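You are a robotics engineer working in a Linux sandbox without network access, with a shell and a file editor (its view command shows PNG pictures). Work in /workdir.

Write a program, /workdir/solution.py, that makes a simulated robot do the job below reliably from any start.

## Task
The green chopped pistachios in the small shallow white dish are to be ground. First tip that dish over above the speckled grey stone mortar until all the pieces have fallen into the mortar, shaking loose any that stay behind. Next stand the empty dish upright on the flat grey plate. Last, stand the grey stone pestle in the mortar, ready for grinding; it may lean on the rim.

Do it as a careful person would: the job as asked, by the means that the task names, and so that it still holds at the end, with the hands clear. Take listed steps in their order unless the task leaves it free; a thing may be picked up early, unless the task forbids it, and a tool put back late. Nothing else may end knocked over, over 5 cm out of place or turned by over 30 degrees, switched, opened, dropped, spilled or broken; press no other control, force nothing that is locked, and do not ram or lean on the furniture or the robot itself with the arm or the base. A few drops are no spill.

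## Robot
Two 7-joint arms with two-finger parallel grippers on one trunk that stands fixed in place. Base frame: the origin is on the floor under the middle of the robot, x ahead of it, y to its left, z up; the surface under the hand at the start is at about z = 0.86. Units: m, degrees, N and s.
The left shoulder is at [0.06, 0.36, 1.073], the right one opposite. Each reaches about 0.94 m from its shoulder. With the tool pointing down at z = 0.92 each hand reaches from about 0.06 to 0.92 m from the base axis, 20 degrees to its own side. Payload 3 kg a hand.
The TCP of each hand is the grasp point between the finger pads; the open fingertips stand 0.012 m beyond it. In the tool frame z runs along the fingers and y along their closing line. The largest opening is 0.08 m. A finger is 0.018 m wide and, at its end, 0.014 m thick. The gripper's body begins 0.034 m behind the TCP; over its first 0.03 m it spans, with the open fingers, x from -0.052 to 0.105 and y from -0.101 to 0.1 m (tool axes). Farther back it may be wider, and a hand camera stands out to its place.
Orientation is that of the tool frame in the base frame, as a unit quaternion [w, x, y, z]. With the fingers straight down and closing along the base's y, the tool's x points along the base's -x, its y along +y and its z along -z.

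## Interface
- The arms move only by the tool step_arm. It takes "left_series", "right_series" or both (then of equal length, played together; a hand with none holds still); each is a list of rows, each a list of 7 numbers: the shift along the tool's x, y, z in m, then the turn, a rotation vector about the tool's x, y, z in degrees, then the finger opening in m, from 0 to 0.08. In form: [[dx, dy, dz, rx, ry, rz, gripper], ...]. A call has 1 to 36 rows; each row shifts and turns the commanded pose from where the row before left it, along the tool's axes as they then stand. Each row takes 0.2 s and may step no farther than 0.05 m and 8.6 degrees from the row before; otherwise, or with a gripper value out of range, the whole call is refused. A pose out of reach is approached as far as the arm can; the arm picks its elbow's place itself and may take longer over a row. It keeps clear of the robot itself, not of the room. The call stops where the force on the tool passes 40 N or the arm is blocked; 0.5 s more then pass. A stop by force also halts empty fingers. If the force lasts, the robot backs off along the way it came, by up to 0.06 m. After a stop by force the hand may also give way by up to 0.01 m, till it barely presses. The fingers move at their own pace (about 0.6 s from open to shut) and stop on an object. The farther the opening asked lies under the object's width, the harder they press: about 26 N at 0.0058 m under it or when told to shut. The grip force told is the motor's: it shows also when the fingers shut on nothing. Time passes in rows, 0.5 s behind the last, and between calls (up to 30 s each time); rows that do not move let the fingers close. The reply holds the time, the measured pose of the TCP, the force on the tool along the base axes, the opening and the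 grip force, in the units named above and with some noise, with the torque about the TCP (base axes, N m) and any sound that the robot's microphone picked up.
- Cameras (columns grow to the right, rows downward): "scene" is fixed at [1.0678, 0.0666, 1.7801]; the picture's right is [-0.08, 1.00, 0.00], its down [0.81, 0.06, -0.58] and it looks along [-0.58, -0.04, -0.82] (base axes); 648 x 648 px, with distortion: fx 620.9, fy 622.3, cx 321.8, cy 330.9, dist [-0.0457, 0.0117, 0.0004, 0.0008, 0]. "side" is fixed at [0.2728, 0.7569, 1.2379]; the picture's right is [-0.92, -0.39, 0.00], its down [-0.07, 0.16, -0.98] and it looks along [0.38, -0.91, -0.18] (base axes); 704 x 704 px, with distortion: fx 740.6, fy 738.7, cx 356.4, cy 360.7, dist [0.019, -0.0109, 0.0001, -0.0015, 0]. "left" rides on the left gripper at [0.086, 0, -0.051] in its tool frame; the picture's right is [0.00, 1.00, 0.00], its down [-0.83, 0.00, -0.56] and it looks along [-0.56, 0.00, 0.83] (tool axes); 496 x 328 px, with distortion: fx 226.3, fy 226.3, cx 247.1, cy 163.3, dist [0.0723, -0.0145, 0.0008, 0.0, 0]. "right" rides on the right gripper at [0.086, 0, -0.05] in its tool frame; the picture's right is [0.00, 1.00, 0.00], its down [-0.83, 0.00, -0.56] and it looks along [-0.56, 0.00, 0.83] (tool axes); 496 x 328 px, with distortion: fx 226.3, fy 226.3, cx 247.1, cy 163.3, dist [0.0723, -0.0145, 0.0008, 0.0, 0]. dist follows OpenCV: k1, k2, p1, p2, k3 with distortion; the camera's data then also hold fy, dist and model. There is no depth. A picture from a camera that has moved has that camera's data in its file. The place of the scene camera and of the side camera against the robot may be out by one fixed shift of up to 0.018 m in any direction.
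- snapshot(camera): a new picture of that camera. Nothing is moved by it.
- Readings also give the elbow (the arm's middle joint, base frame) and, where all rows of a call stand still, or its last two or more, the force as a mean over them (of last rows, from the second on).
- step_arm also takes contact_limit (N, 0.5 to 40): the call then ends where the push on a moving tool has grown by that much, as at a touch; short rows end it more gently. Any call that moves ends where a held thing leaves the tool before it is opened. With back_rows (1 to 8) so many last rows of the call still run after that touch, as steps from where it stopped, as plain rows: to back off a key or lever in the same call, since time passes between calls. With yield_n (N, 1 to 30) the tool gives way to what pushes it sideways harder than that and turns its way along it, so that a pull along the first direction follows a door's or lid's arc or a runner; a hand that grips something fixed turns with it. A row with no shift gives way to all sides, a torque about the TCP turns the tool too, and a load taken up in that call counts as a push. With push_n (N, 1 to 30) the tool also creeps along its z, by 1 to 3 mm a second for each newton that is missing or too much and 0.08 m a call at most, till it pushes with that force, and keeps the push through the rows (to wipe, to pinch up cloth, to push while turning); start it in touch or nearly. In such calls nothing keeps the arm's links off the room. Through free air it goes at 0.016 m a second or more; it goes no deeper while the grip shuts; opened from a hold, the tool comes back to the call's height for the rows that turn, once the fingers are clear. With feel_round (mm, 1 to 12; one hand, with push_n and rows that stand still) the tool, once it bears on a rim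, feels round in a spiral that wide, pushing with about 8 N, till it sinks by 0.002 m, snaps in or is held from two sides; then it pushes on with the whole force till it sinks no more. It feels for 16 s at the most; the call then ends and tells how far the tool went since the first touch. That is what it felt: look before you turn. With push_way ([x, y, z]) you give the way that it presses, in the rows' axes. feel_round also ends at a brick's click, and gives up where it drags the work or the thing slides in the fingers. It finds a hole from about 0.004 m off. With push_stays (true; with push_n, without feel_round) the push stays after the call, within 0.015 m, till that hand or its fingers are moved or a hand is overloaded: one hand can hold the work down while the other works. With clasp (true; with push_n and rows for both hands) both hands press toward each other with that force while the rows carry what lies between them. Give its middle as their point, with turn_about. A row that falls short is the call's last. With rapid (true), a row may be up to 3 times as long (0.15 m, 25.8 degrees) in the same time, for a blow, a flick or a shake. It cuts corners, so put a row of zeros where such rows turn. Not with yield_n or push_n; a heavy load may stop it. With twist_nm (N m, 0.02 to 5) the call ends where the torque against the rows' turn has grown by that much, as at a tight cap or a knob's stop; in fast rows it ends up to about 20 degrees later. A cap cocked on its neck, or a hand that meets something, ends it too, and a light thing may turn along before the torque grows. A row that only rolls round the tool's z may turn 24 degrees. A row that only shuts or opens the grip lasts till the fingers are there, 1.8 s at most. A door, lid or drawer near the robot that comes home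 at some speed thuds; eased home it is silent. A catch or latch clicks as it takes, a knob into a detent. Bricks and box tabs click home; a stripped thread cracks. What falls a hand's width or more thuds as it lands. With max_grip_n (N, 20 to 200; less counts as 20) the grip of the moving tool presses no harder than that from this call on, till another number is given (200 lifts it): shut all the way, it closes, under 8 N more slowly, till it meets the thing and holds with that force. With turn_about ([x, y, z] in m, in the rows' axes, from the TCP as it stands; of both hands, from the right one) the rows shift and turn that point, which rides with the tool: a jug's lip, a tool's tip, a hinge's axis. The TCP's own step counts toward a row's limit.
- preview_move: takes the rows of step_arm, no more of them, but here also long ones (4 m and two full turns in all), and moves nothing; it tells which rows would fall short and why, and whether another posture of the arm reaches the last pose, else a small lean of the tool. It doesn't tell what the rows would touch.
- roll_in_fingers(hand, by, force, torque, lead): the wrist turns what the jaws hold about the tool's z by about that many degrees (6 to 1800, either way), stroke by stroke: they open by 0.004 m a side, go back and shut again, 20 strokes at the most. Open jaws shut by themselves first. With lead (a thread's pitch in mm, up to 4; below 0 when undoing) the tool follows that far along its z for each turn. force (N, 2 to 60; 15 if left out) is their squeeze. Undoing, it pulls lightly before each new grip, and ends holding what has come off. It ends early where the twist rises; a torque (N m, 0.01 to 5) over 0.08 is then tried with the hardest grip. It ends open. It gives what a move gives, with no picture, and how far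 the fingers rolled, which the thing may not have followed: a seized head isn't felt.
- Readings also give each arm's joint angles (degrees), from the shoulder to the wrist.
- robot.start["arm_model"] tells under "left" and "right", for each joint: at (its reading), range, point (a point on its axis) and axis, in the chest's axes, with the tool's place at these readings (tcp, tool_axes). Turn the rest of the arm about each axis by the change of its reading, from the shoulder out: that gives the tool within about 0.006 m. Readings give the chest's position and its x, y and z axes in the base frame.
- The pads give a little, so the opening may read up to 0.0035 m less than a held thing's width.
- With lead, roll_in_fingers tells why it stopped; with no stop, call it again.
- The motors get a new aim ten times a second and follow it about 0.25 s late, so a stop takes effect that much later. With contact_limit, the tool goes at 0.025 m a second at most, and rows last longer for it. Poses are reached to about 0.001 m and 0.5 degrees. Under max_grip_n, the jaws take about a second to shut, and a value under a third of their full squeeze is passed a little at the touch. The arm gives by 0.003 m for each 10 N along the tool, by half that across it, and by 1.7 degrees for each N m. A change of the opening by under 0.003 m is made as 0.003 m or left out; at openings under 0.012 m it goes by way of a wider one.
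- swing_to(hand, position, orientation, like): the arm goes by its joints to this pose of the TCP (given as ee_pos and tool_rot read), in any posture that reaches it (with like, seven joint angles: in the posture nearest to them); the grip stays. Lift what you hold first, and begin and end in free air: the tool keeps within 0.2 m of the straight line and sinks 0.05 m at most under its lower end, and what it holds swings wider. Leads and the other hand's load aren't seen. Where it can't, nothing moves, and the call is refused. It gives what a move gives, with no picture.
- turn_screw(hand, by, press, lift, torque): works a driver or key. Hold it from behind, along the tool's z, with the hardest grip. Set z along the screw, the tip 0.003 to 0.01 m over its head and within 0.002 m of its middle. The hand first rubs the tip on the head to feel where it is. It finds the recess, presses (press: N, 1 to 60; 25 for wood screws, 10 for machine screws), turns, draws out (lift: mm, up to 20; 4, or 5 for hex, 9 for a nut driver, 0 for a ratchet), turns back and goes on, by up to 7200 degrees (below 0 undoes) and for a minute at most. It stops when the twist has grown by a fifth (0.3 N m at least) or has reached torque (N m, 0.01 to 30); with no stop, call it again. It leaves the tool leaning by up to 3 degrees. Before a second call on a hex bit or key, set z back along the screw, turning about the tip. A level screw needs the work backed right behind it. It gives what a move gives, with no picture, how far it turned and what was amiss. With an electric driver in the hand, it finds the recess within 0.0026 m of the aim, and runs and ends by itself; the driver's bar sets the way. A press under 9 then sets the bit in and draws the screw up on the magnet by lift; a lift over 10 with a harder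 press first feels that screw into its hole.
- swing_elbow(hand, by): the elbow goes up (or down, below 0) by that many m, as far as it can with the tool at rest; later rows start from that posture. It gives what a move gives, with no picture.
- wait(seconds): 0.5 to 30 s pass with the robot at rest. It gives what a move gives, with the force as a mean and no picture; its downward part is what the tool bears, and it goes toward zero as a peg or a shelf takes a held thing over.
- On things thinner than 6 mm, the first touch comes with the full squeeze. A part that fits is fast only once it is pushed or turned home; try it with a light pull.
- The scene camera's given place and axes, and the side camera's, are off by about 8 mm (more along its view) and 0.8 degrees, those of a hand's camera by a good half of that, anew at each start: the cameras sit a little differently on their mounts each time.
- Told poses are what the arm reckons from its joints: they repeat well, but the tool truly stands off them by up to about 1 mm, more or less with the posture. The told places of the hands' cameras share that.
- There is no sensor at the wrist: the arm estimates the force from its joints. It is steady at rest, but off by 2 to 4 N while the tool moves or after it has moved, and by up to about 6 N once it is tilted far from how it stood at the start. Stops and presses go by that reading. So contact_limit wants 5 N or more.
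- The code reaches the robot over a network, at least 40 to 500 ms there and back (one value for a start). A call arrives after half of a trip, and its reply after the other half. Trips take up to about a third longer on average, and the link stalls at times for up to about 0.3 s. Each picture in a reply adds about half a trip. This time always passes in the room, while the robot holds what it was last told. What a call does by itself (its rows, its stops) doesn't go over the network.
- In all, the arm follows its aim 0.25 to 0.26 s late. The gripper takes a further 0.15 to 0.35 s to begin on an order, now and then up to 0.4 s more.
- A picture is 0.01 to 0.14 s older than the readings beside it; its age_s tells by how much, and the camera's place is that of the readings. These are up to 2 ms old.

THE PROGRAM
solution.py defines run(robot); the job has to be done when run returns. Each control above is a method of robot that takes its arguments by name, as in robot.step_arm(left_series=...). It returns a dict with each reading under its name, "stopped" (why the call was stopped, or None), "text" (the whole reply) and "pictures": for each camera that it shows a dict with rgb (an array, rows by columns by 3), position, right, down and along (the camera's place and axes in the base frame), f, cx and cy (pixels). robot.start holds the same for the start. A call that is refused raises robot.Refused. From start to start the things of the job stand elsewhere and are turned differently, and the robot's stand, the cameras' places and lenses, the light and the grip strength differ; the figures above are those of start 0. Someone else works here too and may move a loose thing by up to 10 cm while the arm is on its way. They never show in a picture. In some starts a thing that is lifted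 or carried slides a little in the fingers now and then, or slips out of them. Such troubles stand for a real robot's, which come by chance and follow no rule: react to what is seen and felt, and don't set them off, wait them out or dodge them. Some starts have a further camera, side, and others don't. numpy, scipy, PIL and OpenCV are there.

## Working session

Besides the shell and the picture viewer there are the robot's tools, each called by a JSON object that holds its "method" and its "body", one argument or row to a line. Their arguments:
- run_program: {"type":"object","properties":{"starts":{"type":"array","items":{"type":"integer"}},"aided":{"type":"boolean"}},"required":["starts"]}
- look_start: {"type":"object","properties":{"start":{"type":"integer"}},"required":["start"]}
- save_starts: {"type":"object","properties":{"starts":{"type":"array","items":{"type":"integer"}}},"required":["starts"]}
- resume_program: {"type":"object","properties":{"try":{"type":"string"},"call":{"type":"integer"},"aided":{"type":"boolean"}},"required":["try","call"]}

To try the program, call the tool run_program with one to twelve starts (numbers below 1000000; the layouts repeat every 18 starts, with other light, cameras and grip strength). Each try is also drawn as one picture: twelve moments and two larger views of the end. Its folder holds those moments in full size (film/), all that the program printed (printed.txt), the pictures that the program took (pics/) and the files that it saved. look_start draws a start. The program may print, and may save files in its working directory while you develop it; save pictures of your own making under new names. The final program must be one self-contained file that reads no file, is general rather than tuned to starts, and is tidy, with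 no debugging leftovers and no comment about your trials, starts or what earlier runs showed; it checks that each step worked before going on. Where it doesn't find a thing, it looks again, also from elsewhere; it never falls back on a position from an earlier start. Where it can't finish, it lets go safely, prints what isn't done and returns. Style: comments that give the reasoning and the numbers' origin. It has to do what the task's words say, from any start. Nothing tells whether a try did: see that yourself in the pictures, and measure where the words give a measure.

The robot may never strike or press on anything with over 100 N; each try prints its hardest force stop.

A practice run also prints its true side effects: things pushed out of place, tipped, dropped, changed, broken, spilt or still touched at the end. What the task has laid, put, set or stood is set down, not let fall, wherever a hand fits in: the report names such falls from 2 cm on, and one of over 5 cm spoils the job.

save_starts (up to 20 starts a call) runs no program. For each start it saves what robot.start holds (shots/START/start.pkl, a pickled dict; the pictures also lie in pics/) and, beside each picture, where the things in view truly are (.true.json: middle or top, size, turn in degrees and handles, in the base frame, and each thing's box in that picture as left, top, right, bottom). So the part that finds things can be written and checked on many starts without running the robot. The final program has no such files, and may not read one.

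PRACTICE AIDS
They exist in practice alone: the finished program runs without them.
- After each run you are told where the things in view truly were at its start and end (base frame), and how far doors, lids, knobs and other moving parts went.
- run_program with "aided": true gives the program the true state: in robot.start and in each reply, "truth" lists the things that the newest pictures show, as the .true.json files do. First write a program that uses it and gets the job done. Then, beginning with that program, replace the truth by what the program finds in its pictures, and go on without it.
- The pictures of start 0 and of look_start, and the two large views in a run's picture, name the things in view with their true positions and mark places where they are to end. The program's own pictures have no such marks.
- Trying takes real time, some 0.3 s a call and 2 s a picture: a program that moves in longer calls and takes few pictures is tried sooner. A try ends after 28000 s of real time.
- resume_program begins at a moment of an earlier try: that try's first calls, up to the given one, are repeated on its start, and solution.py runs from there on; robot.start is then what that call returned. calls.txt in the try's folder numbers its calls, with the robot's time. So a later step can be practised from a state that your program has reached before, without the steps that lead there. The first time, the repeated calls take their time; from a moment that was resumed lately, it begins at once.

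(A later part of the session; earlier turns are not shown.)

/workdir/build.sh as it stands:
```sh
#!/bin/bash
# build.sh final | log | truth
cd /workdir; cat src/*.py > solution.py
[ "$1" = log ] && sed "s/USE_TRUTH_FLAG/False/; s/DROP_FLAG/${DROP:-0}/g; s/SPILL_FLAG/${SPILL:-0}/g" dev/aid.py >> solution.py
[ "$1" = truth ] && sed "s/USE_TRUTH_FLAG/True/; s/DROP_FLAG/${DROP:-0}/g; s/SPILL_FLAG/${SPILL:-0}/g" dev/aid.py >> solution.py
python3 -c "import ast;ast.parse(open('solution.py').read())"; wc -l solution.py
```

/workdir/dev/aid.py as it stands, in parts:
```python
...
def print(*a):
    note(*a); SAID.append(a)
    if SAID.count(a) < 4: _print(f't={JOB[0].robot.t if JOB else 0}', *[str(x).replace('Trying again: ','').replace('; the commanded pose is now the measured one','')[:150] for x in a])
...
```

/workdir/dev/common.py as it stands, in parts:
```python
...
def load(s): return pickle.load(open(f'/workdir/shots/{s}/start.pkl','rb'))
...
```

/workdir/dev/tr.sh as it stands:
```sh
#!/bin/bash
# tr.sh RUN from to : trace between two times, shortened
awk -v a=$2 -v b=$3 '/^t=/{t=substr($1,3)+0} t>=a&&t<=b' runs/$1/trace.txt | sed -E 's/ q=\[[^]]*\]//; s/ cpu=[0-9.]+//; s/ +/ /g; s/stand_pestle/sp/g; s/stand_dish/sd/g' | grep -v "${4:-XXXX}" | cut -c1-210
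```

{"method": "run_program", "body": {
  "starts": [144,145,146,147],
  "aided": true
}}

```text
start 144: the program ran to its end; ended at 471 s after 276 calls; force stops 0; side effects: none; picture: runs/056_start144/film.png
truly, at the start (base frame, m): dish of chopped pistachios middle [0.782, 0.055, 0.875], turned 9.0 degrees; mortar middle [0.546, 0.083, 0.905], turned 17.0 degrees; side plate middle [0.545, -0.225, 0.87], turned 159.0 degrees; pestle middle [0.776, 0.217, 0.879], turned 166.0 degrees; mortar top [0.546, 0.083, 0.884], turned 17.0 degrees
truly, at the end (base frame, m): dish of chopped pistachios middle [0.549, -0.227, 0.881], turned -103.0 degrees; mortar middle [0.546, 0.083, 0.905], turned 17.0 degrees; side plate middle [0.545, -0.225, 0.87], turned 159.0 degrees; pestle middle [0.527, 0.048, 0.955], turned 60.0 degrees; mortar top [0.546, 0.083, 0.884], turned 17.0 degrees
truly, parts that move: utensil drawer slides from 0 (shut) to 340 (open) mm: 0 at the start, 0 to 0 on the way, 0 at the end; kitchen scale tare button slides from 0 (shut) to 2 (open) mm: -0 at the start, -0 to -0 on the way, -0 at the end
t=29.6 test drop.
t=178.6 the pestle is no longer where it was.
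t=299.4 the pestle is no longer where it was.
t=467.7 The job is done.
pinches 6 litter 5.0
pestle lean 24 radial 40

start 145: the program ran to its end; ended at 811 s after 508 calls; force stops 0; side effects: none; picture: runs/056_start145/film.png
truly, at the start (base frame, m): dish of chopped pistachios middle [0.902, 0.285, 0.875], turned 21.0 degrees; mortar middle [0.542, 0.06, 0.905], turned -108.0 degrees; side plate middle [0.542, -0.156, 0.87], turned -80.0 degrees; pestle middle [0.706, 0.179, 0.879], turned -96.0 degrees; mortar top [0.542, 0.06, 0.884], turned -108.0 degrees
truly, at the end (base frame, m): dish of chopped pistachios middle [0.542, -0.156, 0.881], turned -81.0 degrees; mortar middle [0.542, 0.06, 0.905], turned -108.0 degrees; side plate middle [0.542, -0.156, 0.87], turned -80.0 degrees; pestle middle [0.542, 0.02, 0.956], turned 89.0 degrees; mortar top [0.542, 0.06, 0.884], turned -108.0 degrees
truly, parts that move: kitchen scale tare button slides from 0 (shut) to 2 (open) mm: -0 at the start, -0 to -0 on the way, -0 at the end; utensil drawer slides from 0 (shut) to 340 (open) mm: 0 at the start, 0 to 0 on the way, 0 at the end
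t=50.3 test drop.
t=251.3 the pestle is no longer where it was.
t=282.9 the pestle is no longer where it was.
t=809.5 Not done: some pistachios lie on the table.
pinches 23 litter 18.1
pestle lean 22 radial 40

start 146: the program ran to its end; ended at 187 s after 126 calls; force stops 0; side effects: none; picture: runs/056_start146/film.png
truly, at the start (base frame, m): dish of chopped pistachios middle [0.871, 0.272, 0.875], turned 4.0 degrees; mortar middle [0.602, 0.093, 0.905], turned 108.0 degrees; side plate middle [0.652, -0.226, 0.87], turned -101.0 degrees; pestle middle [0.581, 0.333, 0.879], turned -28.0 degrees; mortar top [0.602, 0.093, 0.884], turned 108.0 degrees
truly, at the end (base frame, m): dish of chopped pistachios middle [0.644, -0.206, 0.881], turned 178.0 degrees; mortar middle [0.602, 0.093, 0.905], turned 108.0 degrees; side plate middle [0.652, -0.226, 0.87], turned -101.0 degrees; pestle middle [0.576, 0.123, 0.954], turned -50.0 degrees; mortar top [0.602, 0.093, 0.884], turned 108.0 degrees
truly, parts that move: kitchen scale tare button slides from 0 (shut) to 2 (open) mm: -0 at the start, -0 to -0 on the way, -0 at the end; utensil drawer slides from 0 (shut) to 340 (open) mm: 0 at the start, 0 to 0 on the way, 0 at the end
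t=52.7 test drop.
t=109.8 the pestle is no longer where it was.
t=183.7 The job is done.
pinches 0 litter 5.9
pestle lean 27 radial 40

start 147: the program ran to its end; ended at 199 s after 122 calls; force stops 0; side effects: none; picture: runs/056_start147/film.png
truly, at the start (base frame, m): dish of chopped pistachios middle [0.85, 0.273, 0.875], turned -162.0 degrees; mortar middle [0.74, 0.001, 0.905], turned -70.0 degrees; side plate middle [0.55, -0.383, 0.87], turned -101.0 degrees; pestle middle [0.555, 0.139, 0.879], turned 59.0 degrees; mortar top [0.74, 0.001, 0.884], turned -70.0 degrees
truly, at the end (base frame, m): dish of chopped pistachios middle [0.545, -0.388, 0.881], turned -163.0 degrees; mortar middle [0.74, 0.001, 0.905], turned -70.0 degrees; side plate middle [0.55, -0.383, 0.87], turned -101.0 degrees; pestle middle [0.751, 0.039, 0.954], turned -105.0 degrees; mortar top [0.74, 0.001, 0.884], turned -70.0 degrees
truly, parts that move: kitchen scale tare button slides from 0 (shut) to 2 (open) mm: -0 at the start, -0 to -0 on the way, -0 at the end; utensil drawer slides from 0 (shut) to 340 (open) mm: 0 at the start, 0 to 0 on the way, 0 at the end
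t=63.7 test drop.
t=196.1 The job is done.
pinches 0 litter 8.0
pestle lean 27 radial 40
```

```bash
cd /workdir; for r in 056_start144 056_start145; do echo == $r; grep -E "pinch [0-9]|pinch \[|no longer" runs/$r/trace.txt | cut -c1-120; grep -B3 "no longer" runs/$r/trace.txt | sed -E 's/ q=\[[^]]*\]//' | cut -c1-170; done
```

```text
== 056_start144
pinch 0 at [0.72 0.06] litter 9.4 -> 14.2 hoped 12.5
pinch 1 at [0.725 0.135] litter 15.3 -> 9.2 hoped 7.3
pinch 2 at [0.68  0.065] litter 11.1 -> 7.6 hoped 5.7
pinch [0.805 0.09 ] the pestle is no longer where it was
Trying again: the pestle is no longer where it was.
pinch 3 at [0.725 0.065] litter 12.7 -> 9.9 hoped 6.2
pinch 4 at [0.73  0.065] litter 10.9 -> 5.9 hoped 4.9
pinch [0.725 0.13 ] the pestle is no longer where it was
Trying again: the pestle is no longer where it was.
pinch 5 at [0.71  0.045] litter 7.4 -> 4.1 hoped 2.9
t=178.6 l pinch_up<pinch_up<gather n=5 p=[0.7949, 0.0864, 0.9138] w=0.0704 G=0.1 F=[-2.5, 1.1, -0.3]   
    find dish #27 left q=0.63 err=[113.2 121.7   0. ] p=[0.751 0.071 0.89 ] cpu=0.2
    find pestle #27 left q=1.07 err=[ -2.2 -18.   -1.9] p=[0.717 0.2   0.88 ] cpu=0.2
pinch [0.805 0.09 ] the pestle is no longer where it was
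Trying again: the pestle is no longer where it was.
--
    find mortar #43 left q=0.00 err=[-6.  3.  0.] p=[0.54  0.086 0.86 ] cpu=0.2
    find dish #43 left q=0.23 err=[ 94.4 108.7   0. ] p=[0.737 0.064 0.89 ] cpu=0.2
    find pestle #43 left q=1.34 err=[-0.3 -2.4 -1.9] p=[0.721 0.229 0.88 ] cpu=0.2
pinch [0.725 0.13 ] the pestle is no longer where it was
Trying again: the pestle is no longer where it was.
== 056_start145
pinch [0.98  0.295] there is no way for the hand to its next place
pinch 0 at [0.885 0.22 ] litter 11.9 -> 26.9 hoped 23.8
pinch 1 at [0.895 0.28 ] litter 26.4 -> 26.4 hoped 20.7
pinch 2 at [0.88  0.245] litter 26.3 -> 28.1 hoped 20.0
pinch 3 at [0.895 0.285] litter 27.9 -> 28.2 hoped 17.5
pinch 4 at [0.885 0.245] litter 28.4 -> 26.8 hoped 16.3
pinch 5 at [0.885 0.245] litter 26.9 -> 21.3 hoped 13.9
pinch [0.82 0.19] the pestle is no longer where it was
Trying again: the pestle is no longer where it was.
pinch 6 at [0.885 0.215] litter 23.4 -> 24.3 hoped 15.0
pinch [0.885 0.305] the pestle is no longer where it was
Trying again: the pestle is no longer where it was.
pinch 7 at [0.905 0.22 ] litter 21.1 -> 22.7 hoped 13.3
pinch 8 at [0.87  0.335] litter 22.4 -> 24.2 hoped 13.5
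pinch 9 at [0.865 0.26 ] litter 23.6 -> 25.5 hoped 13.3
pinch 10 at [0.865 0.26 ] litter 25.3 -> 24.2 hoped 12.7
pinch [0.94  0.255] there is no way for the hand to its next place
pinch 11 at [0.755 0.3  ] litter 24.1 -> 24.4 hoped 11.7
pinch 12 at [0.91  0.355] litter 24.3 -> 19.1 hoped 8.5
pinch 13 at [0.895 0.245] litter 19.1 -> 20.1 hoped 8.7
pinch 14 at [0.855 0.155] litter 20.3 -> 18.4 hoped 7.7
pinch 15 at [0.91  0.355] litter 18.4 -> 18.6 hoped 7.2
pinch 16 at [0.795 0.115] litter 18.6 -> 17.0 hoped 6.3
pinch 17 at [0.885 0.28 ] litter 17.0 -> 20.0 hoped 6.5
pinch 18 at [0.885 0.27 ] litter 20.0 -> 16.1 hoped 6.0
pinch 19 at [0.885 0.27 ] litter 16.1 -> 17.6 hoped 6.2
pinch 20 at [0.885 0.27 ] litter 17.6 -> 17.3 hoped 5.6
pinch [0.92 0.26] there is no way for the hand to its next place
pinch 21 at [0.885 0.22 ] litter 17.2 -> 19.2 hoped 4.7
pinch 22 at [0.855 0.155] litter 19.2 -> 17.6 hoped 3.8
t=251.3 l grip<pinch_up<pinch_up<gather n=1 p=[0.8201, 0.1904, 1.0068] w=0.0697 G=0.0 F=[0.4, 0.9, 0.5]   
    find dish #42 left q=0.42 err=[130.4  62.1   0. ] p=[0.828 0.061 0.89 ] cpu=0.2
    find pestle #42 left q=1.27 err=[ 4.  -7.  -1.9] p=[0.72  0.227 0.88 ] cpu=0.1
pinch [0.82 0.19] the pestle is no longer where it was
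Trying again: the pestle is no longer where it was.
--
t=281.3 l set_out<pinch_up<pinch_up<gather n=12 p=[0.8557, 0.2877, 1.0058] w=0.0184 G=0.0 F=[0.4, -1.0, 1.1]   
t=282.9 l grip<pinch_up<pinch_up<gather n=1 p=[0.8556, 0.2876, 1.0055] w=0.07 G=0.1 F=[0.4, -1.0, 0.8]   
    find pestle #47 left q=1.42 err=[ 4.   5.9 -1.9] p=[0.7   0.129 0.88 ] cpu=0.2
pinch [0.885 0.305] the pestle is no longer where it was
Trying again: the pestle is no longer where it was.
```

```bash
cd /workdir; for r in 045_start101 045_start102 054_start137 055_start130 055_start142; do echo == $r; n=$(grep -n -m1 -E "slipped|leaves|left the" runs/$r/trace.txt | cut -d: -f1); sed -n "$((n-9)),$((n))p" runs/$r/trace.txt | grep -v "find" | sed -E 's/ q=\[[^]]*\]//; s/ cpu=[0-9.]+//; s/ +/ /g' | cut -c1-230; done
```

```text
== 045_start101
 held dish #5 q=1.00 err=[-1.1 -0.9 -0.1] moved=[0.6 0. 7.3]
Trying again: the dish has shifted in the fingers.
t=27.7 l grip<recover n=1 p=[0.7082, 0.0641, 1.0162] w=0.0026 G=16.2 F=[-1.4, 0.6, 1.1] held err=[-0.8 -0.6 -0.1] tilt=1 
t=28.5 l recover n=1 p=[0.7079, 0.0641, 1.0263] w=0.0026 G=16.9 F=[0.4, 0.0, -1.5] held err=[-1.1 -0.6 -0. ] tilt=1 
t=29.2 l recover n=1 p=[0.7079, 0.0643, 1.0308] w=0.0026 G=16.7 F=[0.1, -0.6, -2.7] held err=[-1. -0.5 0.5] tilt=1 
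t=33.5 r stand_by<set_out<carry<set_down<let_go<recover n=18 p=[0.3793, -0.4798, 1.2224] w=0.08 G=0.1 F=[-1.3, 2.5, -0.8] 
t=39.9 l set_out<carry<set_down<let_go<recover n=28 p=[0.5391, -0.1337, 1.0179] w=0.0026 G=16.5 F=[0.2, 1.0, 0.0] held err=[ 0.5 2.1 -0.5] tilt=1 
 held dish #7 q=1.00 err=[-1.5 1.2 -1. ] moved=[-1.2 0. 7.9]
t=41.9 l set_down<let_go<recover n=6 p=[0.5418, -0.1023, 0.9211] w=0.0 G=22.7 F=[-0.4, 0.2, 0.7] held err=[ 0.7 32.8 24.4] tilt=0 stopped in row 6 (left hand): the held thing left the tool; the commanded pose is now the 
== 045_start102
t=15.8 l take<pour n=1 p=[0.8726, 0.2429, 0.9272] w=0.0179 G=0.1 F=[-3.5, -0.4, 2.6] 
t=18.2 l take<pour n=7 p=[0.8828, 0.2308, 0.8914] w=0.0179 G=0.3 F=[-1.3, 1.8, 1.6] 
t=20.0 l grip<take<pour n=1 p=[0.8829, 0.2306, 0.8917] w=0.003 G=35.1 F=[-0.9, 1.3, 1.9] 
t=21.0 l grip<better_pinch<take<pour n=1 p=[0.8828, 0.2307, 0.8913] w=0.0182 G=0.0 F=[-0.9, 1.8, 2.1] 
t=22.8 l better_pinch<take<pour n=5 p=[0.8842, 0.2223, 0.8916] w=0.0182 G=0.1 F=[-2.2, 0.8, 0.6] 
t=24.4 l grip<better_pinch<take<pour n=1 p=[0.8842, 0.2213, 0.8912] w=0.0043 G=35.1 F=[-2.1, 1.2, 0.4] 
t=26.2 l take<pour n=5 p=[0.8841, 0.2212, 0.921] w=0.0045 G=21.8 F=[-0.4, 2.1, 0.3] held err=[-0.7 2.2 -0.3] tilt=0 
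 held dish #4 q=1.00 err=[-0.1 0.2 -1. ] moved=[-1.9 0. 1.4]
t=29.2 l set_out<carry<pour n=13 p=[0.8258, 0.1696, 1.026] w=0.0029 G=0.0 F=[-1.1, 0.6, 2.1] held err=[ 55.2 -6.5 134.3] tilt=0 stopped in row 6 (left hand): the held thing left the tool; the commanded pose is now the 
== 054_start137
t=66.3 l take<pour n=1 p=[0.7184, 0.3165, 0.9273] w=0.0184 G=0.1 F=[-0.4, -0.2, 0.5] 
t=68.6 l take<pour n=7 p=[0.7258, 0.3083, 0.8893] w=0.0184 G=0.0 F=[-1.3, 1.1, 0.2] 
t=70.8 l grip<take<pour n=1 p=[0.7257, 0.3083, 0.8894] w=0.0036 G=16.9 F=[-1.6, 0.9, -0.3] 
t=71.9 l grip<better_pinch<take<pour n=1 p=[0.7257, 0.3083, 0.8894] w=0.0176 G=0.1 F=[-1.7, 1.0, 0.0] 
t=73.6 l better_pinch<take<pour n=5 p=[0.7326, 0.3142, 0.8892] w=0.0176 G=0.0 F=[-1.5, -0.3, -0.1] 
t=75.8 l grip<better_pinch<take<pour n=1 p=[0.7327, 0.3143, 0.8893] w=0.0044 G=17.0 F=[-1.5, -1.2, 0.7] 
t=77.5 l take<pour n=5 p=[0.7325, 0.3142, 0.919] w=0.0044 G=17.2 F=[-1.3, 0.4, -1.8] held err=[ 1.1 -0.5 -0.1] tilt=1 
 held dish #13 q=1.00 err=[ 0.8 -1. -0.9] moved=[0.5 0. 0.9]
t=79.6 l set_out<carry<pour n=11 p=[0.7315, 0.2967, 1.0231] w=0.0 G=15.2 F=[-0.9, -0.1, -0.2] held err=[ 29.3 -67.8 132.9] tilt=0 stopped in row 4 (left hand): the held thing left the tool; the commanded pose is now the 
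== 055_start130
t=12.2 l grip<take<pour n=1 p=[0.7137, 0.2683, 1.0187] w=0.0181 G=0.1 F=[0.6, -2.8, 0.9] 
t=14.4 l take<pour n=5 p=[0.704, 0.252, 0.9276] w=0.0181 G=0.0 F=[1.0, 0.4, -0.2] 
t=15.7 l take<pour n=1 p=[0.7026, 0.2531, 0.9275] w=0.0181 G=0.0 F=[1.2, 0.4, -0.9] 
t=18.1 l take<pour n=7 p=[0.6949, 0.2447, 0.8892] w=0.0181 G=0.1 F=[-1.1, 0.3, 2.7] 
t=19.4 l grip<take<pour n=1 p=[0.6949, 0.2447, 0.8892] w=0.0046 G=21.0 F=[-1.4, 0.0, 2.9] 
t=21.2 l take<pour n=5 p=[0.6945, 0.2451, 0.9195] w=0.0046 G=20.7 F=[0.8, -0.7, -1.0] held err=[-1.3 -0.8 0.1] tilt=1 
 held dish #4 q=1.00 err=[-2.4 -0.1 -1. ] moved=[1.4 0. 1.1]
t=23.4 l set_out<carry<pour n=8 p=[0.6935, 0.2122, 1.0245] w=0.0 G=16.3 F=[1.1, 0.9, -0.4] held err=[-26.5 -56.9 134. ] tilt=0 stopped in row 4 (left hand): the held thing left the tool; the commanded pose is now the 
== 055_start142
t=47.3 l grip<take<pour n=1 p=[0.6088, -0.0965, 1.0188] w=0.0174 G=0.1 F=[-0.1, -1.4, 0.3] 
t=49.9 l take<pour n=5 p=[0.6269, -0.0782, 0.9277] w=0.0174 G=0.1 F=[-0.8, -0.6, 0.7] 
t=51.5 l take<pour n=1 p=[0.6248, -0.0772, 0.9276] w=0.0174 G=0.1 F=[0.3, -0.6, 0.0] 
t=54.0 l take<pour n=7 p=[0.6325, -0.0688, 0.889] w=0.0174 G=0.1 F=[0.0, 1.0, -0.2] 
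t=55.7 l grip<take<pour n=1 p=[0.6323, -0.069, 0.8894] w=0.0042 G=20.4 F=[-0.1, 0.6, -0.3] 
t=57.6 l take<pour n=5 p=[0.6327, -0.0689, 0.9193] w=0.0042 G=20.7 F=[-0.9, 0.0, -2.3] held err=[ 0.5 1. -0.1] tilt=1 
 held dish #10 q=1.00 err=[-0.1 2.2 1. ] moved=[ 0.8 0. -1.1]
t=60.8 l set_out<carry<pour n=7 p=[0.599, 0.0403, 1.023] w=0.0013 G=0.2 F=[-0.8, -0.3, -0.3] held err=[ 31.9 129.6 133.6] tilt=1 stopped in row 5 (left hand): the held thing left the tool; the commanded pose is now the 
```

```bash
cd /workdir; ./build.sh log
```

```text
1841 solution.py
```

{"method": "run_program", "body": {
  "starts": [148,149,150,151,152,153,154,155,156,157,158,159],
  "aided": true
}}

```text
start 148: the program ran to its end; ended at 118 s after 85 calls; force stops 0; side effects: none; picture: runs/057_start148/film.png
truly, at the start (base frame, m): dish of chopped pistachios middle [0.667, 0.215, 0.875], turned -106.0 degrees; mortar middle [0.666, -0.002, 0.905], turned -156.0 degrees; side plate middle [0.569, -0.244, 0.87], turned 74.0 degrees; pestle middle [0.834, 0.261, 0.879], turned 39.0 degrees; mortar top [0.666, -0.002, 0.884], turned -156.0 degrees
truly, at the end (base frame, m): dish of chopped pistachios middle [0.567, -0.241, 0.881], turned 24.0 degrees; mortar middle [0.666, -0.002, 0.905], turned -156.0 degrees; side plate middle [0.569, -0.244, 0.87], turned 74.0 degrees; pestle middle [0.641, -0.028, 0.956], turned 45.0 degrees; mortar top [0.666, -0.002, 0.884], turned -156.0 degrees
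truly, parts that move: utensil drawer slides from 0 (shut) to 340 (open) mm: 0 at the start, 0 to 0 on the way, 0 at the end; kitchen scale tare button slides from 0 (shut) to 2 (open) mm: -0 at the start, -0 to -0 on the way, -0 at the end
t=116.9 The job is done.
pestle lean 22 radial 36

start 149: the program ran to its end; ended at 177 s after 102 calls; force stops 0; side effects: none; picture: runs/057_start149/film.png
truly, at the start (base frame, m): dish of chopped pistachios middle [0.818, 0.208, 0.875], turned 172.0 degrees; mortar middle [0.606, 0.013, 0.905], turned -178.0 degrees; side plate middle [0.544, -0.257, 0.87], turned -168.0 degrees; pestle middle [0.749, 0.064, 0.879], turned -74.0 degrees; mortar top [0.606, 0.013, 0.884], turned -178.0 degrees
truly, at the end (base frame, m): dish of chopped pistachios middle [0.543, -0.257, 0.881], turned 132.0 degrees; mortar middle [0.606, 0.013, 0.905], turned -178.0 degrees; side plate middle [0.544, -0.257, 0.87], turned -168.0 degrees; pestle middle [0.616, -0.027, 0.954], turned 105.0 degrees; mortar top [0.606, 0.013, 0.884], turned -178.0 degrees
truly, parts that move: kitchen scale tare button slides from 0 (shut) to 2 (open) mm: -0 at the start, -0 to -0 on the way, -0 at the end; utensil drawer slides from 0 (shut) to 340 (open) mm: 0 at the start, 0 to 0 on the way, 0 at the end
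t=27.2 the dish has shifted in the fingers.
t=112.0 the left arm stopped: stopped in row 16 (left hand): the held thing left the tool.
t=171.0 The job is done.
pestle lean 27 radial 41

start 150: the program ran to its end; ended at 169 s after 93 calls; force stops 0; side effects: none; picture: runs/057_start150/film.png
truly, at the start (base frame, m): dish of chopped pistachios middle [0.819, 0.074, 0.875], turned -20.0 degrees; mortar middle [0.638, 0.018, 0.905], turned 175.0 degrees; side plate middle [0.605, -0.3, 0.87], turned -173.0 degrees; pestle middle [0.876, 0.247, 0.879], turned -159.0 degrees; mortar top [0.638, 0.018, 0.884], turned 175.0 degrees
truly, at the end (base frame, m): dish of chopped pistachios middle [0.607, -0.299, 0.881], turned 129.0 degrees; mortar middle [0.638, 0.018, 0.905], turned 176.0 degrees; side plate middle [0.605, -0.3, 0.87], turned -173.0 degrees; pestle middle [0.653, 0.05, 0.956], turned -119.0 degrees; mortar top [0.638, 0.018, 0.884], turned 176.0 degrees
truly, parts that move: utensil drawer slides from 0 (shut) to 340 (open) mm: 0 at the start, 0 to 0 on the way, 0 at the end; kitchen scale tare button slides from 0 (shut) to 2 (open) mm: -0 at the start, -0 to -0 on the way, -0 at the end
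t=108.9 the pestle is no longer where it was.
t=164.0 The job is done.
pestle lean 22 radial 35

start 151: the program ran to its end; ended at 82 s after 42 calls; force stops 0; side effects: none; picture: runs/057_start151/film.png
truly, at the start (base frame, m): dish of chopped pistachios middle [0.764, 0.158, 0.875], turned 7.0 degrees; mortar middle [0.6, 0.083, 0.905], turned 178.0 degrees; side plate middle [0.593, -0.269, 0.87], turned 72.0 degrees; pestle middle [0.859, 0.324, 0.879], turned 24.0 degrees; mortar top [0.6, 0.083, 0.884], turned 178.0 degrees
truly, at the end (base frame, m): dish of chopped pistachios middle [0.592, -0.274, 0.881], turned -1.0 degrees; mortar middle [0.6, 0.083, 0.905], turned 178.0 degrees; side plate middle [0.593, -0.269, 0.87], turned 72.0 degrees; pestle middle [0.955, 0.32, 0.879], turned 22.0 degrees; mortar top [0.6, 0.083, 0.884], turned 178.0 degrees
truly, parts that move: kitchen scale tare button slides from 0 (shut) to 2 (open) mm: -0 at the start, -0 to -0 on the way, -0 at the end; utensil drawer slides from 0 (shut) to 340 (open) mm: 0 at the start, 0 to 0 on the way, 0 at the end
t=65.0 the pestle is no longer where it was.
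t=69.2 the pestle cannot be brought to a better place.
t=81.9 the pestle cannot be brought to a better place.
t=81.9 the pestle cannot be brought to a better place.
t=81.9 Giving up: too many steps went wrong.
t=81.9 Not done: the pestle does not stand in the mortar.
pestle lean 116 radial 427

start 152: the program ran to its end; ended at 121 s after 84 calls; force stops 0; side effects: none; picture: runs/057_start152/film.png
truly, at the start (base frame, m): dish of chopped pistachios middle [0.727, 0.062, 0.875], turned 16.0 degrees; mortar middle [0.565, -0.019, 0.905], turned 82.0 degrees; side plate middle [0.558, -0.267, 0.87], turned -122.0 degrees; pestle middle [0.583, 0.19, 0.879], turned -17.0 degrees; mortar top [0.565, -0.019, 0.884], turned 82.0 degrees; mixing bowl middle [0.9, -0.35, 0.919], turned -90.0 degrees
truly, at the end (base frame, m): dish of chopped pistachios middle [0.559, -0.268, 0.881], turned 1.0 degrees; mortar middle [0.565, -0.019, 0.905], turned 82.0 degrees; side plate middle [0.558, -0.267, 0.87], turned -122.0 degrees; pestle middle [0.546, 0.011, 0.957], turned -60.0 degrees; mortar top [0.565, -0.019, 0.884], turned 82.0 degrees; mixing bowl middle [0.9, -0.35, 0.919], turned -90.0 degrees
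truly, parts that move: utensil drawer slides from 0 (shut) to 340 (open) mm: 0 at the start, 0 to 0 on the way, 0 at the end; kitchen scale tare button slides from 0 (shut) to 2 (open) mm: -0 at the start, -0 to -0 on the way, -0 at the end
t=118.2 The job is done.
pestle lean 19 radial 36

start 153: the program ran to its end; ended at 200 s after 132 calls; force stops 0; side effects: none; picture: runs/057_start153/film.png
truly, at the start (base frame, m): dish of chopped pistachios middle [0.818, 0.084, 0.875], turned 0.0 degrees; mortar middle [0.536, 0.036, 0.905], turned 77.0 degrees; side plate middle [0.575, -0.351, 0.87], turned 24.0 degrees; pestle middle [0.551, 0.351, 0.879], turned 52.0 degrees; mortar top [0.536, 0.036, 0.884], turned 77.0 degrees
truly, at the end (base frame, m): dish of chopped pistachios middle [0.575, -0.349, 0.881], turned 174.0 degrees; mortar middle [0.536, 0.036, 0.905], turned 77.0 degrees; side plate middle [0.575, -0.351, 0.87], turned 24.0 degrees; pestle middle [0.565, 0.064, 0.955], turned -136.0 degrees; mortar top [0.536, 0.036, 0.884], turned 77.0 degrees
truly, parts that move: utensil drawer slides from 0 (shut) to 340 (open) mm: 0 at the start, 0 to 0 on the way, 0 at the end; kitchen scale tare button slides from 0 (shut) to 2 (open) mm: -0 at the start, -0 to -0 on the way, -0 at the end
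t=21.1 the dish has shifted in the fingers.
t=124.3 the pestle does not show where it was.
t=198.4 The job is done.
pestle lean 24 radial 40

start 154: the program ran to its end; ended at 131 s after 101 calls; force stops 0; side effects: none; picture: runs/057_start154/film.png
truly, at the start (base frame, m): dish of chopped pistachios middle [0.922, 0.275, 0.875], turned -134.0 degrees; mortar middle [0.543, -0.009, 0.905], turned 126.0 degrees; side plate middle [0.572, -0.285, 0.87], turned -156.0 degrees; pestle middle [0.694, 0.042, 0.879], turned 91.0 degrees; mortar top [0.543, -0.009, 0.884], turned 126.0 degrees
truly, at the end (base frame, m): dish of chopped pistachios middle [0.572, -0.286, 0.881], turned -125.0 degrees; mortar middle [0.543, -0.009, 0.905], turned 126.0 degrees; side plate middle [0.572, -0.285, 0.87], turned -156.0 degrees; pestle middle [0.543, -0.045, 0.956], turned 90.0 degrees; mortar top [0.543, -0.009, 0.884], turned 126.0 degrees
truly, parts that move: kitchen scale tare button slides from 0 (shut) to 2 (open) mm: -0 at the start, -0 to -0 on the way, -0 at the end; utensil drawer slides from 0 (shut) to 340 (open) mm: 0 at the start, 0 to 0 on the way, 0 at the end
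t=130.1 The job is done.
pestle lean 22 radial 36

start 155: the program ran to its end; ended at 158 s after 106 calls; force stops 0; side effects: none; picture: runs/057_start155/film.png
truly, at the start (base frame, m): dish of chopped pistachios middle [0.861, 0.221, 0.875], turned -135.0 degrees; mortar middle [0.686, 0.021, 0.905], turned 170.0 degrees; side plate middle [0.611, -0.3, 0.87], turned 88.0 degrees; pestle middle [0.692, 0.172, 0.879], turned 168.0 degrees; mortar top [0.686, 0.021, 0.884], turned 170.0 degrees
truly, at the end (base frame, m): dish of chopped pistachios middle [0.605, -0.299, 0.881], turned 120.0 degrees; mortar middle [0.686, 0.021, 0.905], turned 170.0 degrees; side plate middle [0.611, -0.3, 0.87], turned 88.0 degrees; pestle middle [0.703, 0.032, 0.944], turned -151.0 degrees; mortar top [0.686, 0.021, 0.884], turned 170.0 degrees
truly, parts that move: kitchen scale tare button slides from 0 (shut) to 2 (open) mm: -0 at the start, -0 to -0 on the way, -0 at the end; utensil drawer slides from 0 (shut) to 340 (open) mm: 0 at the start, 0 to 0 on the way, 0 at the end
t=81.3 the pestle is no longer where it was.
t=155.4 The job is done.
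pestle lean 44 radial 20

start 156: the program ran to its end; ended at 167 s after 104 calls; force stops 0; side effects: none; picture: runs/057_start156/film.png
truly, at the start (base frame, m): dish of chopped pistachios middle [0.923, 0.226, 0.875], turned 108.0 degrees; mortar middle [0.762, 0.055, 0.905], turned -61.0 degrees; side plate middle [0.598, -0.368, 0.87], turned 101.0 degrees; pestle middle [0.717, 0.338, 0.879], turned -13.0 degrees; mortar top [0.762, 0.055, 0.884], turned -61.0 degrees
truly, at the end (base frame, m): dish of chopped pistachios middle [0.597, -0.366, 0.881], turned 10.0 degrees; mortar middle [0.762, 0.055, 0.905], turned -61.0 degrees; side plate middle [0.598, -0.368, 0.87], turned 101.0 degrees; pestle middle [0.728, 0.034, 0.955], turned 30.0 degrees; mortar top [0.762, 0.055, 0.884], turned -61.0 degrees
truly, parts that move: kitchen scale tare button slides from 0 (shut) to 2 (open) mm: -0 at the start, -0 to -0 on the way, -0 at the end; utensil drawer slides from 0 (shut) to 340 (open) mm: 0 at the start, 0 to 0 on the way, 0 at the end; linen drawer slides from 0 (shut) to 340 (open) mm: 0 at the start, 0 to 0 on the way, 0 at the end
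t=166.9 The job is done.
pestle lean 24 radial 40

start 157: the program ran to its end; ended at 204 s after 122 calls; force stops 0; side effects: none; picture: runs/057_start157/film.png
truly, at the start (base frame, m): dish of chopped pistachios middle [0.801, 0.288, 0.875], turned 100.0 degrees; mortar middle [0.671, 0.025, 0.905], turned -119.0 degrees; side plate middle [0.63, -0.246, 0.87], turned 18.0 degrees; pestle middle [0.603, 0.384, 0.879], turned 120.0 degrees; mortar top [0.671, 0.025, 0.884], turned -119.0 degrees
truly, at the end (base frame, m): dish of chopped pistachios middle [0.63, -0.243, 0.881], turned -50.0 degrees; mortar middle [0.671, 0.025, 0.905], turned -119.0 degrees; side plate middle [0.63, -0.246, 0.87], turned 18.0 degrees; pestle middle [0.641, -0.002, 0.955], turned 45.0 degrees; mortar top [0.671, 0.025, 0.884], turned -119.0 degrees
truly, parts that move: utensil drawer slides from 0 (shut) to 340 (open) mm: 0 at the start, 0 to 0 on the way, 0 at the end; kitchen scale tare button slides from 0 (shut) to 2 (open) mm: -0 at the start, -0 to -0 on the way, -0 at the end
t=96.8 the pestle does not show where it was.
t=203.7 The job is done.
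pestle lean 24 radial 40

start 158: the program ran to its end; ended at 103 s after 67 calls; force stops 0; side effects: none; picture: runs/057_start158/film.png
truly, at the start (base frame, m): dish of chopped pistachios middle [0.709, 0.114, 0.875], turned -4.0 degrees; mortar middle [0.558, 0.146, 0.905], turned -168.0 degrees; side plate middle [0.537, -0.203, 0.87], turned 105.0 degrees; pestle middle [0.661, 0.326, 0.879], turned -13.0 degrees; mortar top [0.558, 0.146, 0.884], turned -168.0 degrees
truly, at the end (base frame, m): dish of chopped pistachios middle [0.534, -0.204, 0.881], turned 158.0 degrees; mortar middle [0.558, 0.146, 0.905], turned -168.0 degrees; side plate middle [0.537, -0.203, 0.87], turned 105.0 degrees; pestle middle [0.597, 0.136, 0.954], turned 164.0 degrees; mortar top [0.558, 0.146, 0.884], turned -168.0 degrees
truly, parts that move: utensil drawer slides from 0 (shut) to 340 (open) mm: 0 at the start, 0 to 0 on the way, 0 at the end; kitchen scale tare button slides from 0 (shut) to 2 (open) mm: -0 at the start, -0 to -0 on the way, -0 at the end
t=99.8 The job is done.
pestle lean 27 radial 40

start 159: the program ran to its end; ended at 147 s after 105 calls; force stops 0; side effects: none; picture: runs/057_start159/film.png
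truly, at the start (base frame, m): dish of chopped pistachios middle [0.907, 0.287, 0.875], turned -47.0 degrees; mortar middle [0.787, 0.108, 0.905], turned 20.0 degrees; side plate middle [0.601, -0.173, 0.87], turned -136.0 degrees; pestle middle [0.597, 0.374, 0.879], turned 107.0 degrees
truly, at the end (base frame, m): dish of chopped pistachios middle [0.601, -0.174, 0.881], turned -29.0 degrees; mortar middle [0.787, 0.108, 0.905], turned 20.0 degrees; side plate middle [0.601, -0.173, 0.87], turned -136.0 degrees; pestle middle [0.748, 0.099, 0.955], turned 15.0 degrees
truly, parts that move: kitchen scale tare button slides from 0 (shut) to 2 (open) mm: -0 at the start, -0 to -0 on the way, -0 at the end; utensil drawer slides from 0 (shut) to 340 (open) mm: 0 at the start, 0 to 0 on the way, 0 at the end
t=146.9 The job is done.
pestle lean 24 radial 40
```

```bash
cd /workdir; dev/tr.sh 057_start151 55 70 | tail -22; cat dev/fake.py
```

```text
t=60.7 l set_out<take<slide<slide<sp n=13 p=[0.8347, 0.3017, 1.014] w=0.0182 G=0.1 F=[-1.0, -1.3, -0.9] 
t=62.4 l grip<take<slide<slide<sp n=1 p=[0.8348, 0.3013, 1.0139] w=0.0657 G=0.0 F=[-1.2, -1.6, -0.6] 
 find pestle #11 left q=1.22 err=[ 1.6 -0.5 -1.9] p=[0.912 0.348 0.88 ]
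t=65.0 l take<slide<slide<sp n=5 p=[0.8601, 0.322, 0.9223] w=0.0657 G=0.0 F=[-1.1, -2.3, 0.9] 
 find pestle #12 left q=1.23 err=[-5.4 -1.9 -1.9] p=[1.002 0.339 0.88 ]
Trying again: the pestle is no longer where it was.
t=67.4 l grip<recover n=1 p=[0.8598, 0.3219, 0.9216] w=0.0797 G=0.0 F=[-0.9, -2.4, 0.5] 
t=69.2 l recover n=5 p=[0.8375, 0.3119, 1.0151] w=0.0797 G=0.0 F=[0.9, -0.4, 0.3] 
no slide pestle: cost 34.0
no slide pestle: cost 34.0
Trying again: the pestle cannot be brought to a better place.
"""kinematic stand-in for the robot, to exercise the planner offline"""
import sys,os,time; sys.path.insert(0,'dev'); from common import load,truth
src=open('solution.py').read(); G={}; exec(compile(src,'solution.py','exec'),G); globals().update(G); os.makedirs('/tmp/fake',exist_ok=True)
class Fake:
    class Refused(Exception): pass
    def __init__(s,n,moves={}):
        s.start=load(n); s.T=truth(n)
        for k,d in moves.items():
            s.T[k]['centre']=list(np.add(s.T[k]['centre'],d))
            if k=='pestle': s.T[k]['handles']=[list(np.add(s.T[k]['handles'][0],d))]
        s.start['truth']=list(s.T.values()); s.arm={h:Arm(s,h) for h in('left','right')}; s.t=0; s.held=None
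    def run(s,k,do):
        h='left' if 'left_series' in k else 'right'; a=s.arm[h]; p=a.pose; q=a.joints[None]; short=False
        for r in k[h+'_series']:
            if do: assert norm(r[:3])<.0501 and norm(r[3:6])<8.61,r
            p=p@pose(Rotation.from_rotvec(r[3:6],degrees=True).as_matrix(),r[:3]); q,m=a.solve(p[None],q,10); short|=m[0]>.002
        if not do: return {'text':'fall short' if short else 'ok'}
        a.pose=p; a.joints=q[0]; s.t+=.5+.2*len(k[h+'_series']); w=r[6]
        if w==0 and not s.held:
            n=min(('dish','pestle'),key=lambda n:apart(s.T[n]['centre'],p[:3,3])); s.held=(h,n,inv(p)@true_pose(n,s.T))
        elif s.held and s.held[0]==h:
            j=G['JOB'][0]; n=s.held[1]
            if w>0: s.held=None
            else:
                P=p@j.in_hand
                if n=='dish': s.T[n]=dict(s.T[n],centre=list(P[:3,3]-P[:3,2]*.0145))
                else:
                    s.T[n]=dict(s.T[n],centre=list(P[:3,3]+P[:3,0]*PESTLE_MIDDLE),handles=[list(P[:3,3]+P[:3,0]*.09)])
        if w==0: w={'dish':.0045,'pestle':.027}[s.held[1]]
        return {'t':round(s.t,1),'text':'','stopped':None,h+'_ee_pos':np.round(p[:3,3],3).tolist(),h+'_tool_rot':np.roll(Rotation.from_matrix(p[:3,:3]).as_quat(),1),h+'_joint angles':q[0].round().tolist(),h+'_width':w,h+'_grip_force':0,h+'_force':0,'truth':list(s.T.values())}
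    def step_arm(s,**k): return s.run(k,True)
    def swing_to(s,hand,position,orientation,like):
        a=s.arm[hand]; a.pose=a.rest; a.joints=np.array(like); s.t+=4; h=hand
        return {'t':round(s.t,1),'text':'','stopped':None,h+'_ee_pos':list(position),h+'_tool_rot':list(orientation),h+'_joint angles':like,h+'_width':.05,'truth':list(s.T.values())}
    def preview_move(s,**k): return s.run(k,False)
    def snapshot(s,camera): return {'pictures':s.start['pictures']}
if __name__=='__main__':
    import io,contextlib
    for n in map(int,sys.argv[2:]):
        f=Fake(n); t=time.time(); b=io.StringIO(); cwd=os.getcwd(); os.chdir('/tmp/fake')
        try:
            with contextlib.redirect_stdout(b): run(f)
        finally:
            os.chdir(cwd); L=b.getvalue().split('\n')
            print('==',n,f'cpu {time.time()-t:.1f} sim {f.t:.0f}',[c for c in G['CALLS'] if c[:5] in('slide','no sl')]); print('\n'.join(l for l in L if l and (sys.argv[1]=='v' or l[0]!=' ' or 'preview' in l)))
```

View /workdir/runs/057_start151/film.png

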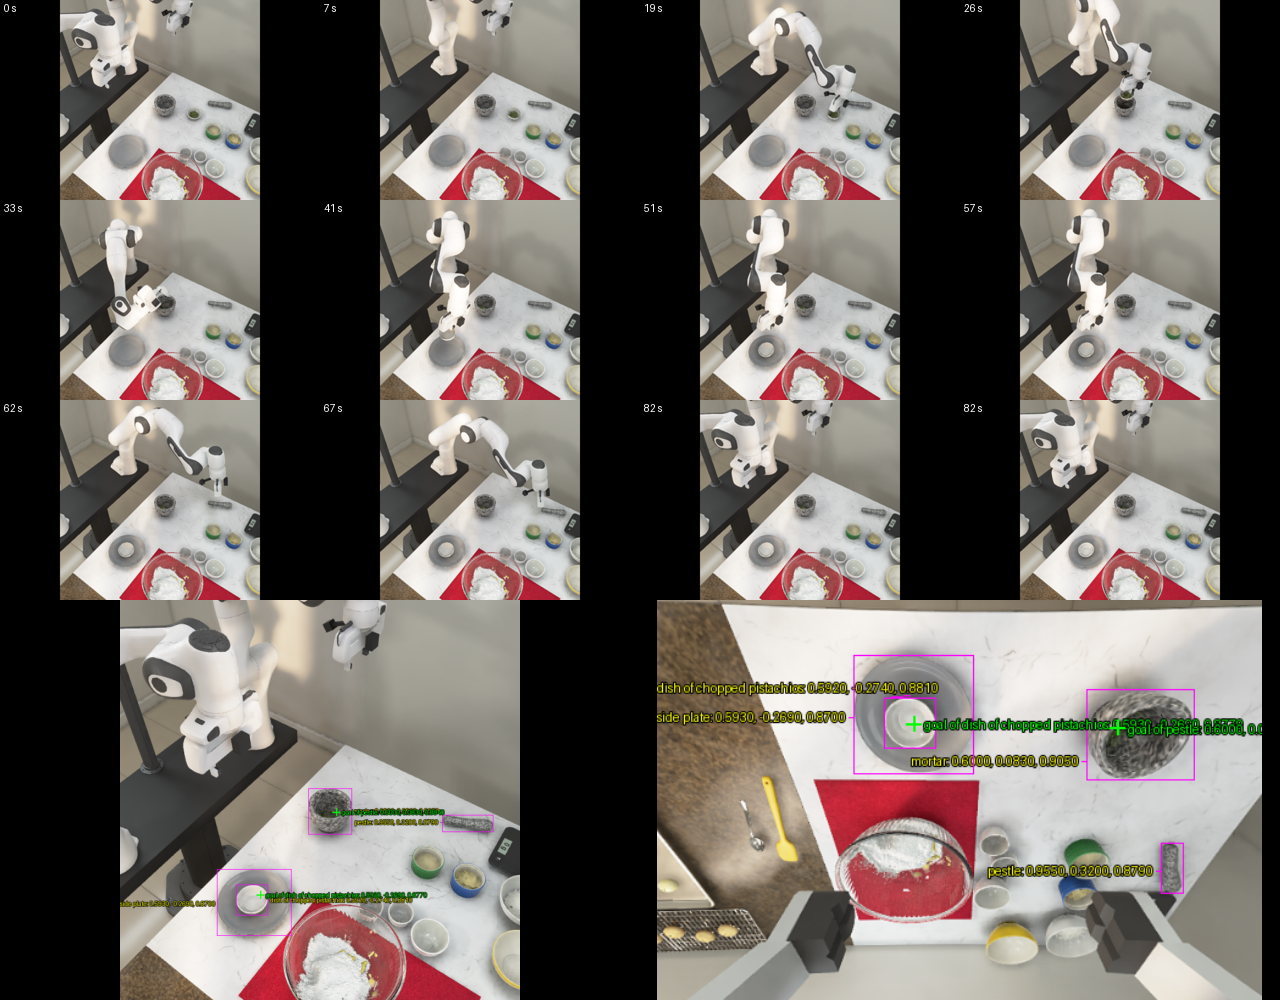

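```bash
cd /workdir; cat dev/common.py; cat > dev/moves.py <<'EOF'
import pickle,glob,re,numpy as np,os
out=[]
for f in sorted(glob.glob('runs/0[3-9]*_start*/log.pkl')):
    try: L=pickle.load(open(f,'rb'))
    except Exception as e: continue
    tr=open(f.replace('log.pkl','trace.txt')).read()
    last={}
    for v in L:
        for n,t in v['truth'].items():
            c=np.array(t['centre'])
            if n in last and n in('mortar','plate') and np.linalg.norm(c-last[n][0])>.02: out.append((f[5:17],n,last[n][0][:2],c[:2],v['tag']))
            elif n in last and np.linalg.norm((c-last[n][0])[:2])>.02 and abs(c[2]-last[n][0][2])<.002 and v['tag'].startswith('take') and last[n][1].startswith('take'): out.append((f[5:17],n,last[n][0][:2],c[:2],v['tag']))
            last[n]=(c,v['tag'])
for r,n,a,b,t in out: print(r,n,a,b,round(np.linalg.norm(a-b),3),'reach',round(np.linalg.norm(a-[.06,.36]),2),round(np.linalg.norm(b-[.06,.36]),2),t[:20])
EOF
python3 dev/moves.py | sort -k2,2 -s | cut -c1-110
```

```text
import numpy as np, cv2, json, pickle
def project(cam,P):
    P=np.asarray(P,float)-np.asarray(cam['position'])
    z=P@np.asarray(cam['along']); x=P@np.asarray(cam['right'])/z; y=P@np.asarray(cam['down'])/z
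    k1,k2,p1,p2,k3=cam.get('dist',np.zeros(5)); r2=x*x+y*y; g=1+k1*r2+k2*r2*r2+k3*r2**3
    xd=x*g+2*p1*x*y+p2*(r2+2*x*x); yd=y*g+p1*(r2+2*y*y)+2*p2*x*y
    return np.stack([cam['f']*xd+cam['cx'],cam.get('fy',cam['f'])*yd+cam['cy']],-1)
def load(s): return pickle.load(open(f'/workdir/shots/{s}/start.pkl','rb'))
def truth(s):
    th={}
    for c in ['scene','left','right','side']:
        try: T=json.load(open(f'/workdir/shots/{s}/pics/000_{c}.true.json'))['things']
        except FileNotFoundError: continue
        for t in T:
            if 'centre' in t: th[t['name'].split()[-1] if 'dish' not in t['name'] else 'dish']=t
    return th
034_start70/ pestle [0.722 0.216] [0.797 0.275] 0.095 reach 0.68 0.74 take<slide_pestle<st
034_start78/ pestle [0.876 0.247] [0.827 0.201] 0.067 reach 0.82 0.78 take<slide_pestle<st
034_start80/ pestle [0.578 0.192] [0.545 0.128] 0.072 reach 0.54 0.54 take<stand_pestle
043_start83/ pestle [0.736 0.221] [0.762 0.172] 0.055 reach 0.69 0.73 take<stand_pestle
044_start12/ pestle [0.717 0.338] [0.663 0.348] 0.055 reach 0.66 0.6 take<slide_pestle<sl
044_start13/ pestle [0.603 0.384] [0.569 0.315] 0.077 reach 0.54 0.51 take<slide_pestle<sl
044_start2/l pestle [0.581 0.333] [0.597 0.276] 0.059 reach 0.52 0.54 take<slide_pestle<sl
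044_start83/ pestle [0.692 0.172] [0.687 0.244] 0.072 reach 0.66 0.64 take<slide_pestle<sl
045_start101 pestle [0.73  0.218] [0.795 0.235] 0.067 reach 0.68 0.75 take<stand_pestle
045_start103 pestle [0.708 0.324] [0.655 0.346] 0.057 reach 0.65 0.6 take<stand_pestle
045_start107 pestle [0.784 0.28 ] [0.878 0.262] 0.096 reach 0.73 0.82 take<stand_pestle
048_start102 pestle [0.708 0.279] [0.633 0.304] 0.079 reach 0.65 0.58 take<stand_pestle
048_start108 pestle [0.776 0.217] [0.826 0.28 ] 0.08 reach 0.73 0.77 take<slide_pestle<sl
053_start116 pestle [0.583 0.19 ] [0.535 0.218] 0.056 reach 0.55 0.5 take<slide_pestle<sl
053_start118 pestle [0.694 0.042] [0.726 0.122] 0.086 reach 0.71 0.71 take<slide_pestle<sl
055_start126 pestle [0.776 0.217] [0.698 0.212] 0.078 reach 0.73 0.65 take<slide<slide<sta
055_start134 pestle [0.583 0.19 ] [0.518 0.213] 0.069 reach 0.55 0.48 take<slide<slide<sta
055_start135 pestle [0.551 0.351] [0.506 0.278] 0.086 reach 0.49 0.45 take<slide<slide<sta
057_start150 pestle [0.761 0.209] [0.762 0.264] 0.055 reach 0.72 0.71 take<stand_pestle
057_start151 pestle [0.859 0.324] [0.955 0.32 ] 0.096 reach 0.8 0.9 take<slide<slide<sta
057_start153 pestle [0.551 0.351] [0.529 0.26 ] 0.094 reach 0.49 0.48 take<slide<slide<sta
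057_start157 pestle [0.712 0.328] [0.627 0.324] 0.085 reach 0.65 0.57 take<stand_pestle
```

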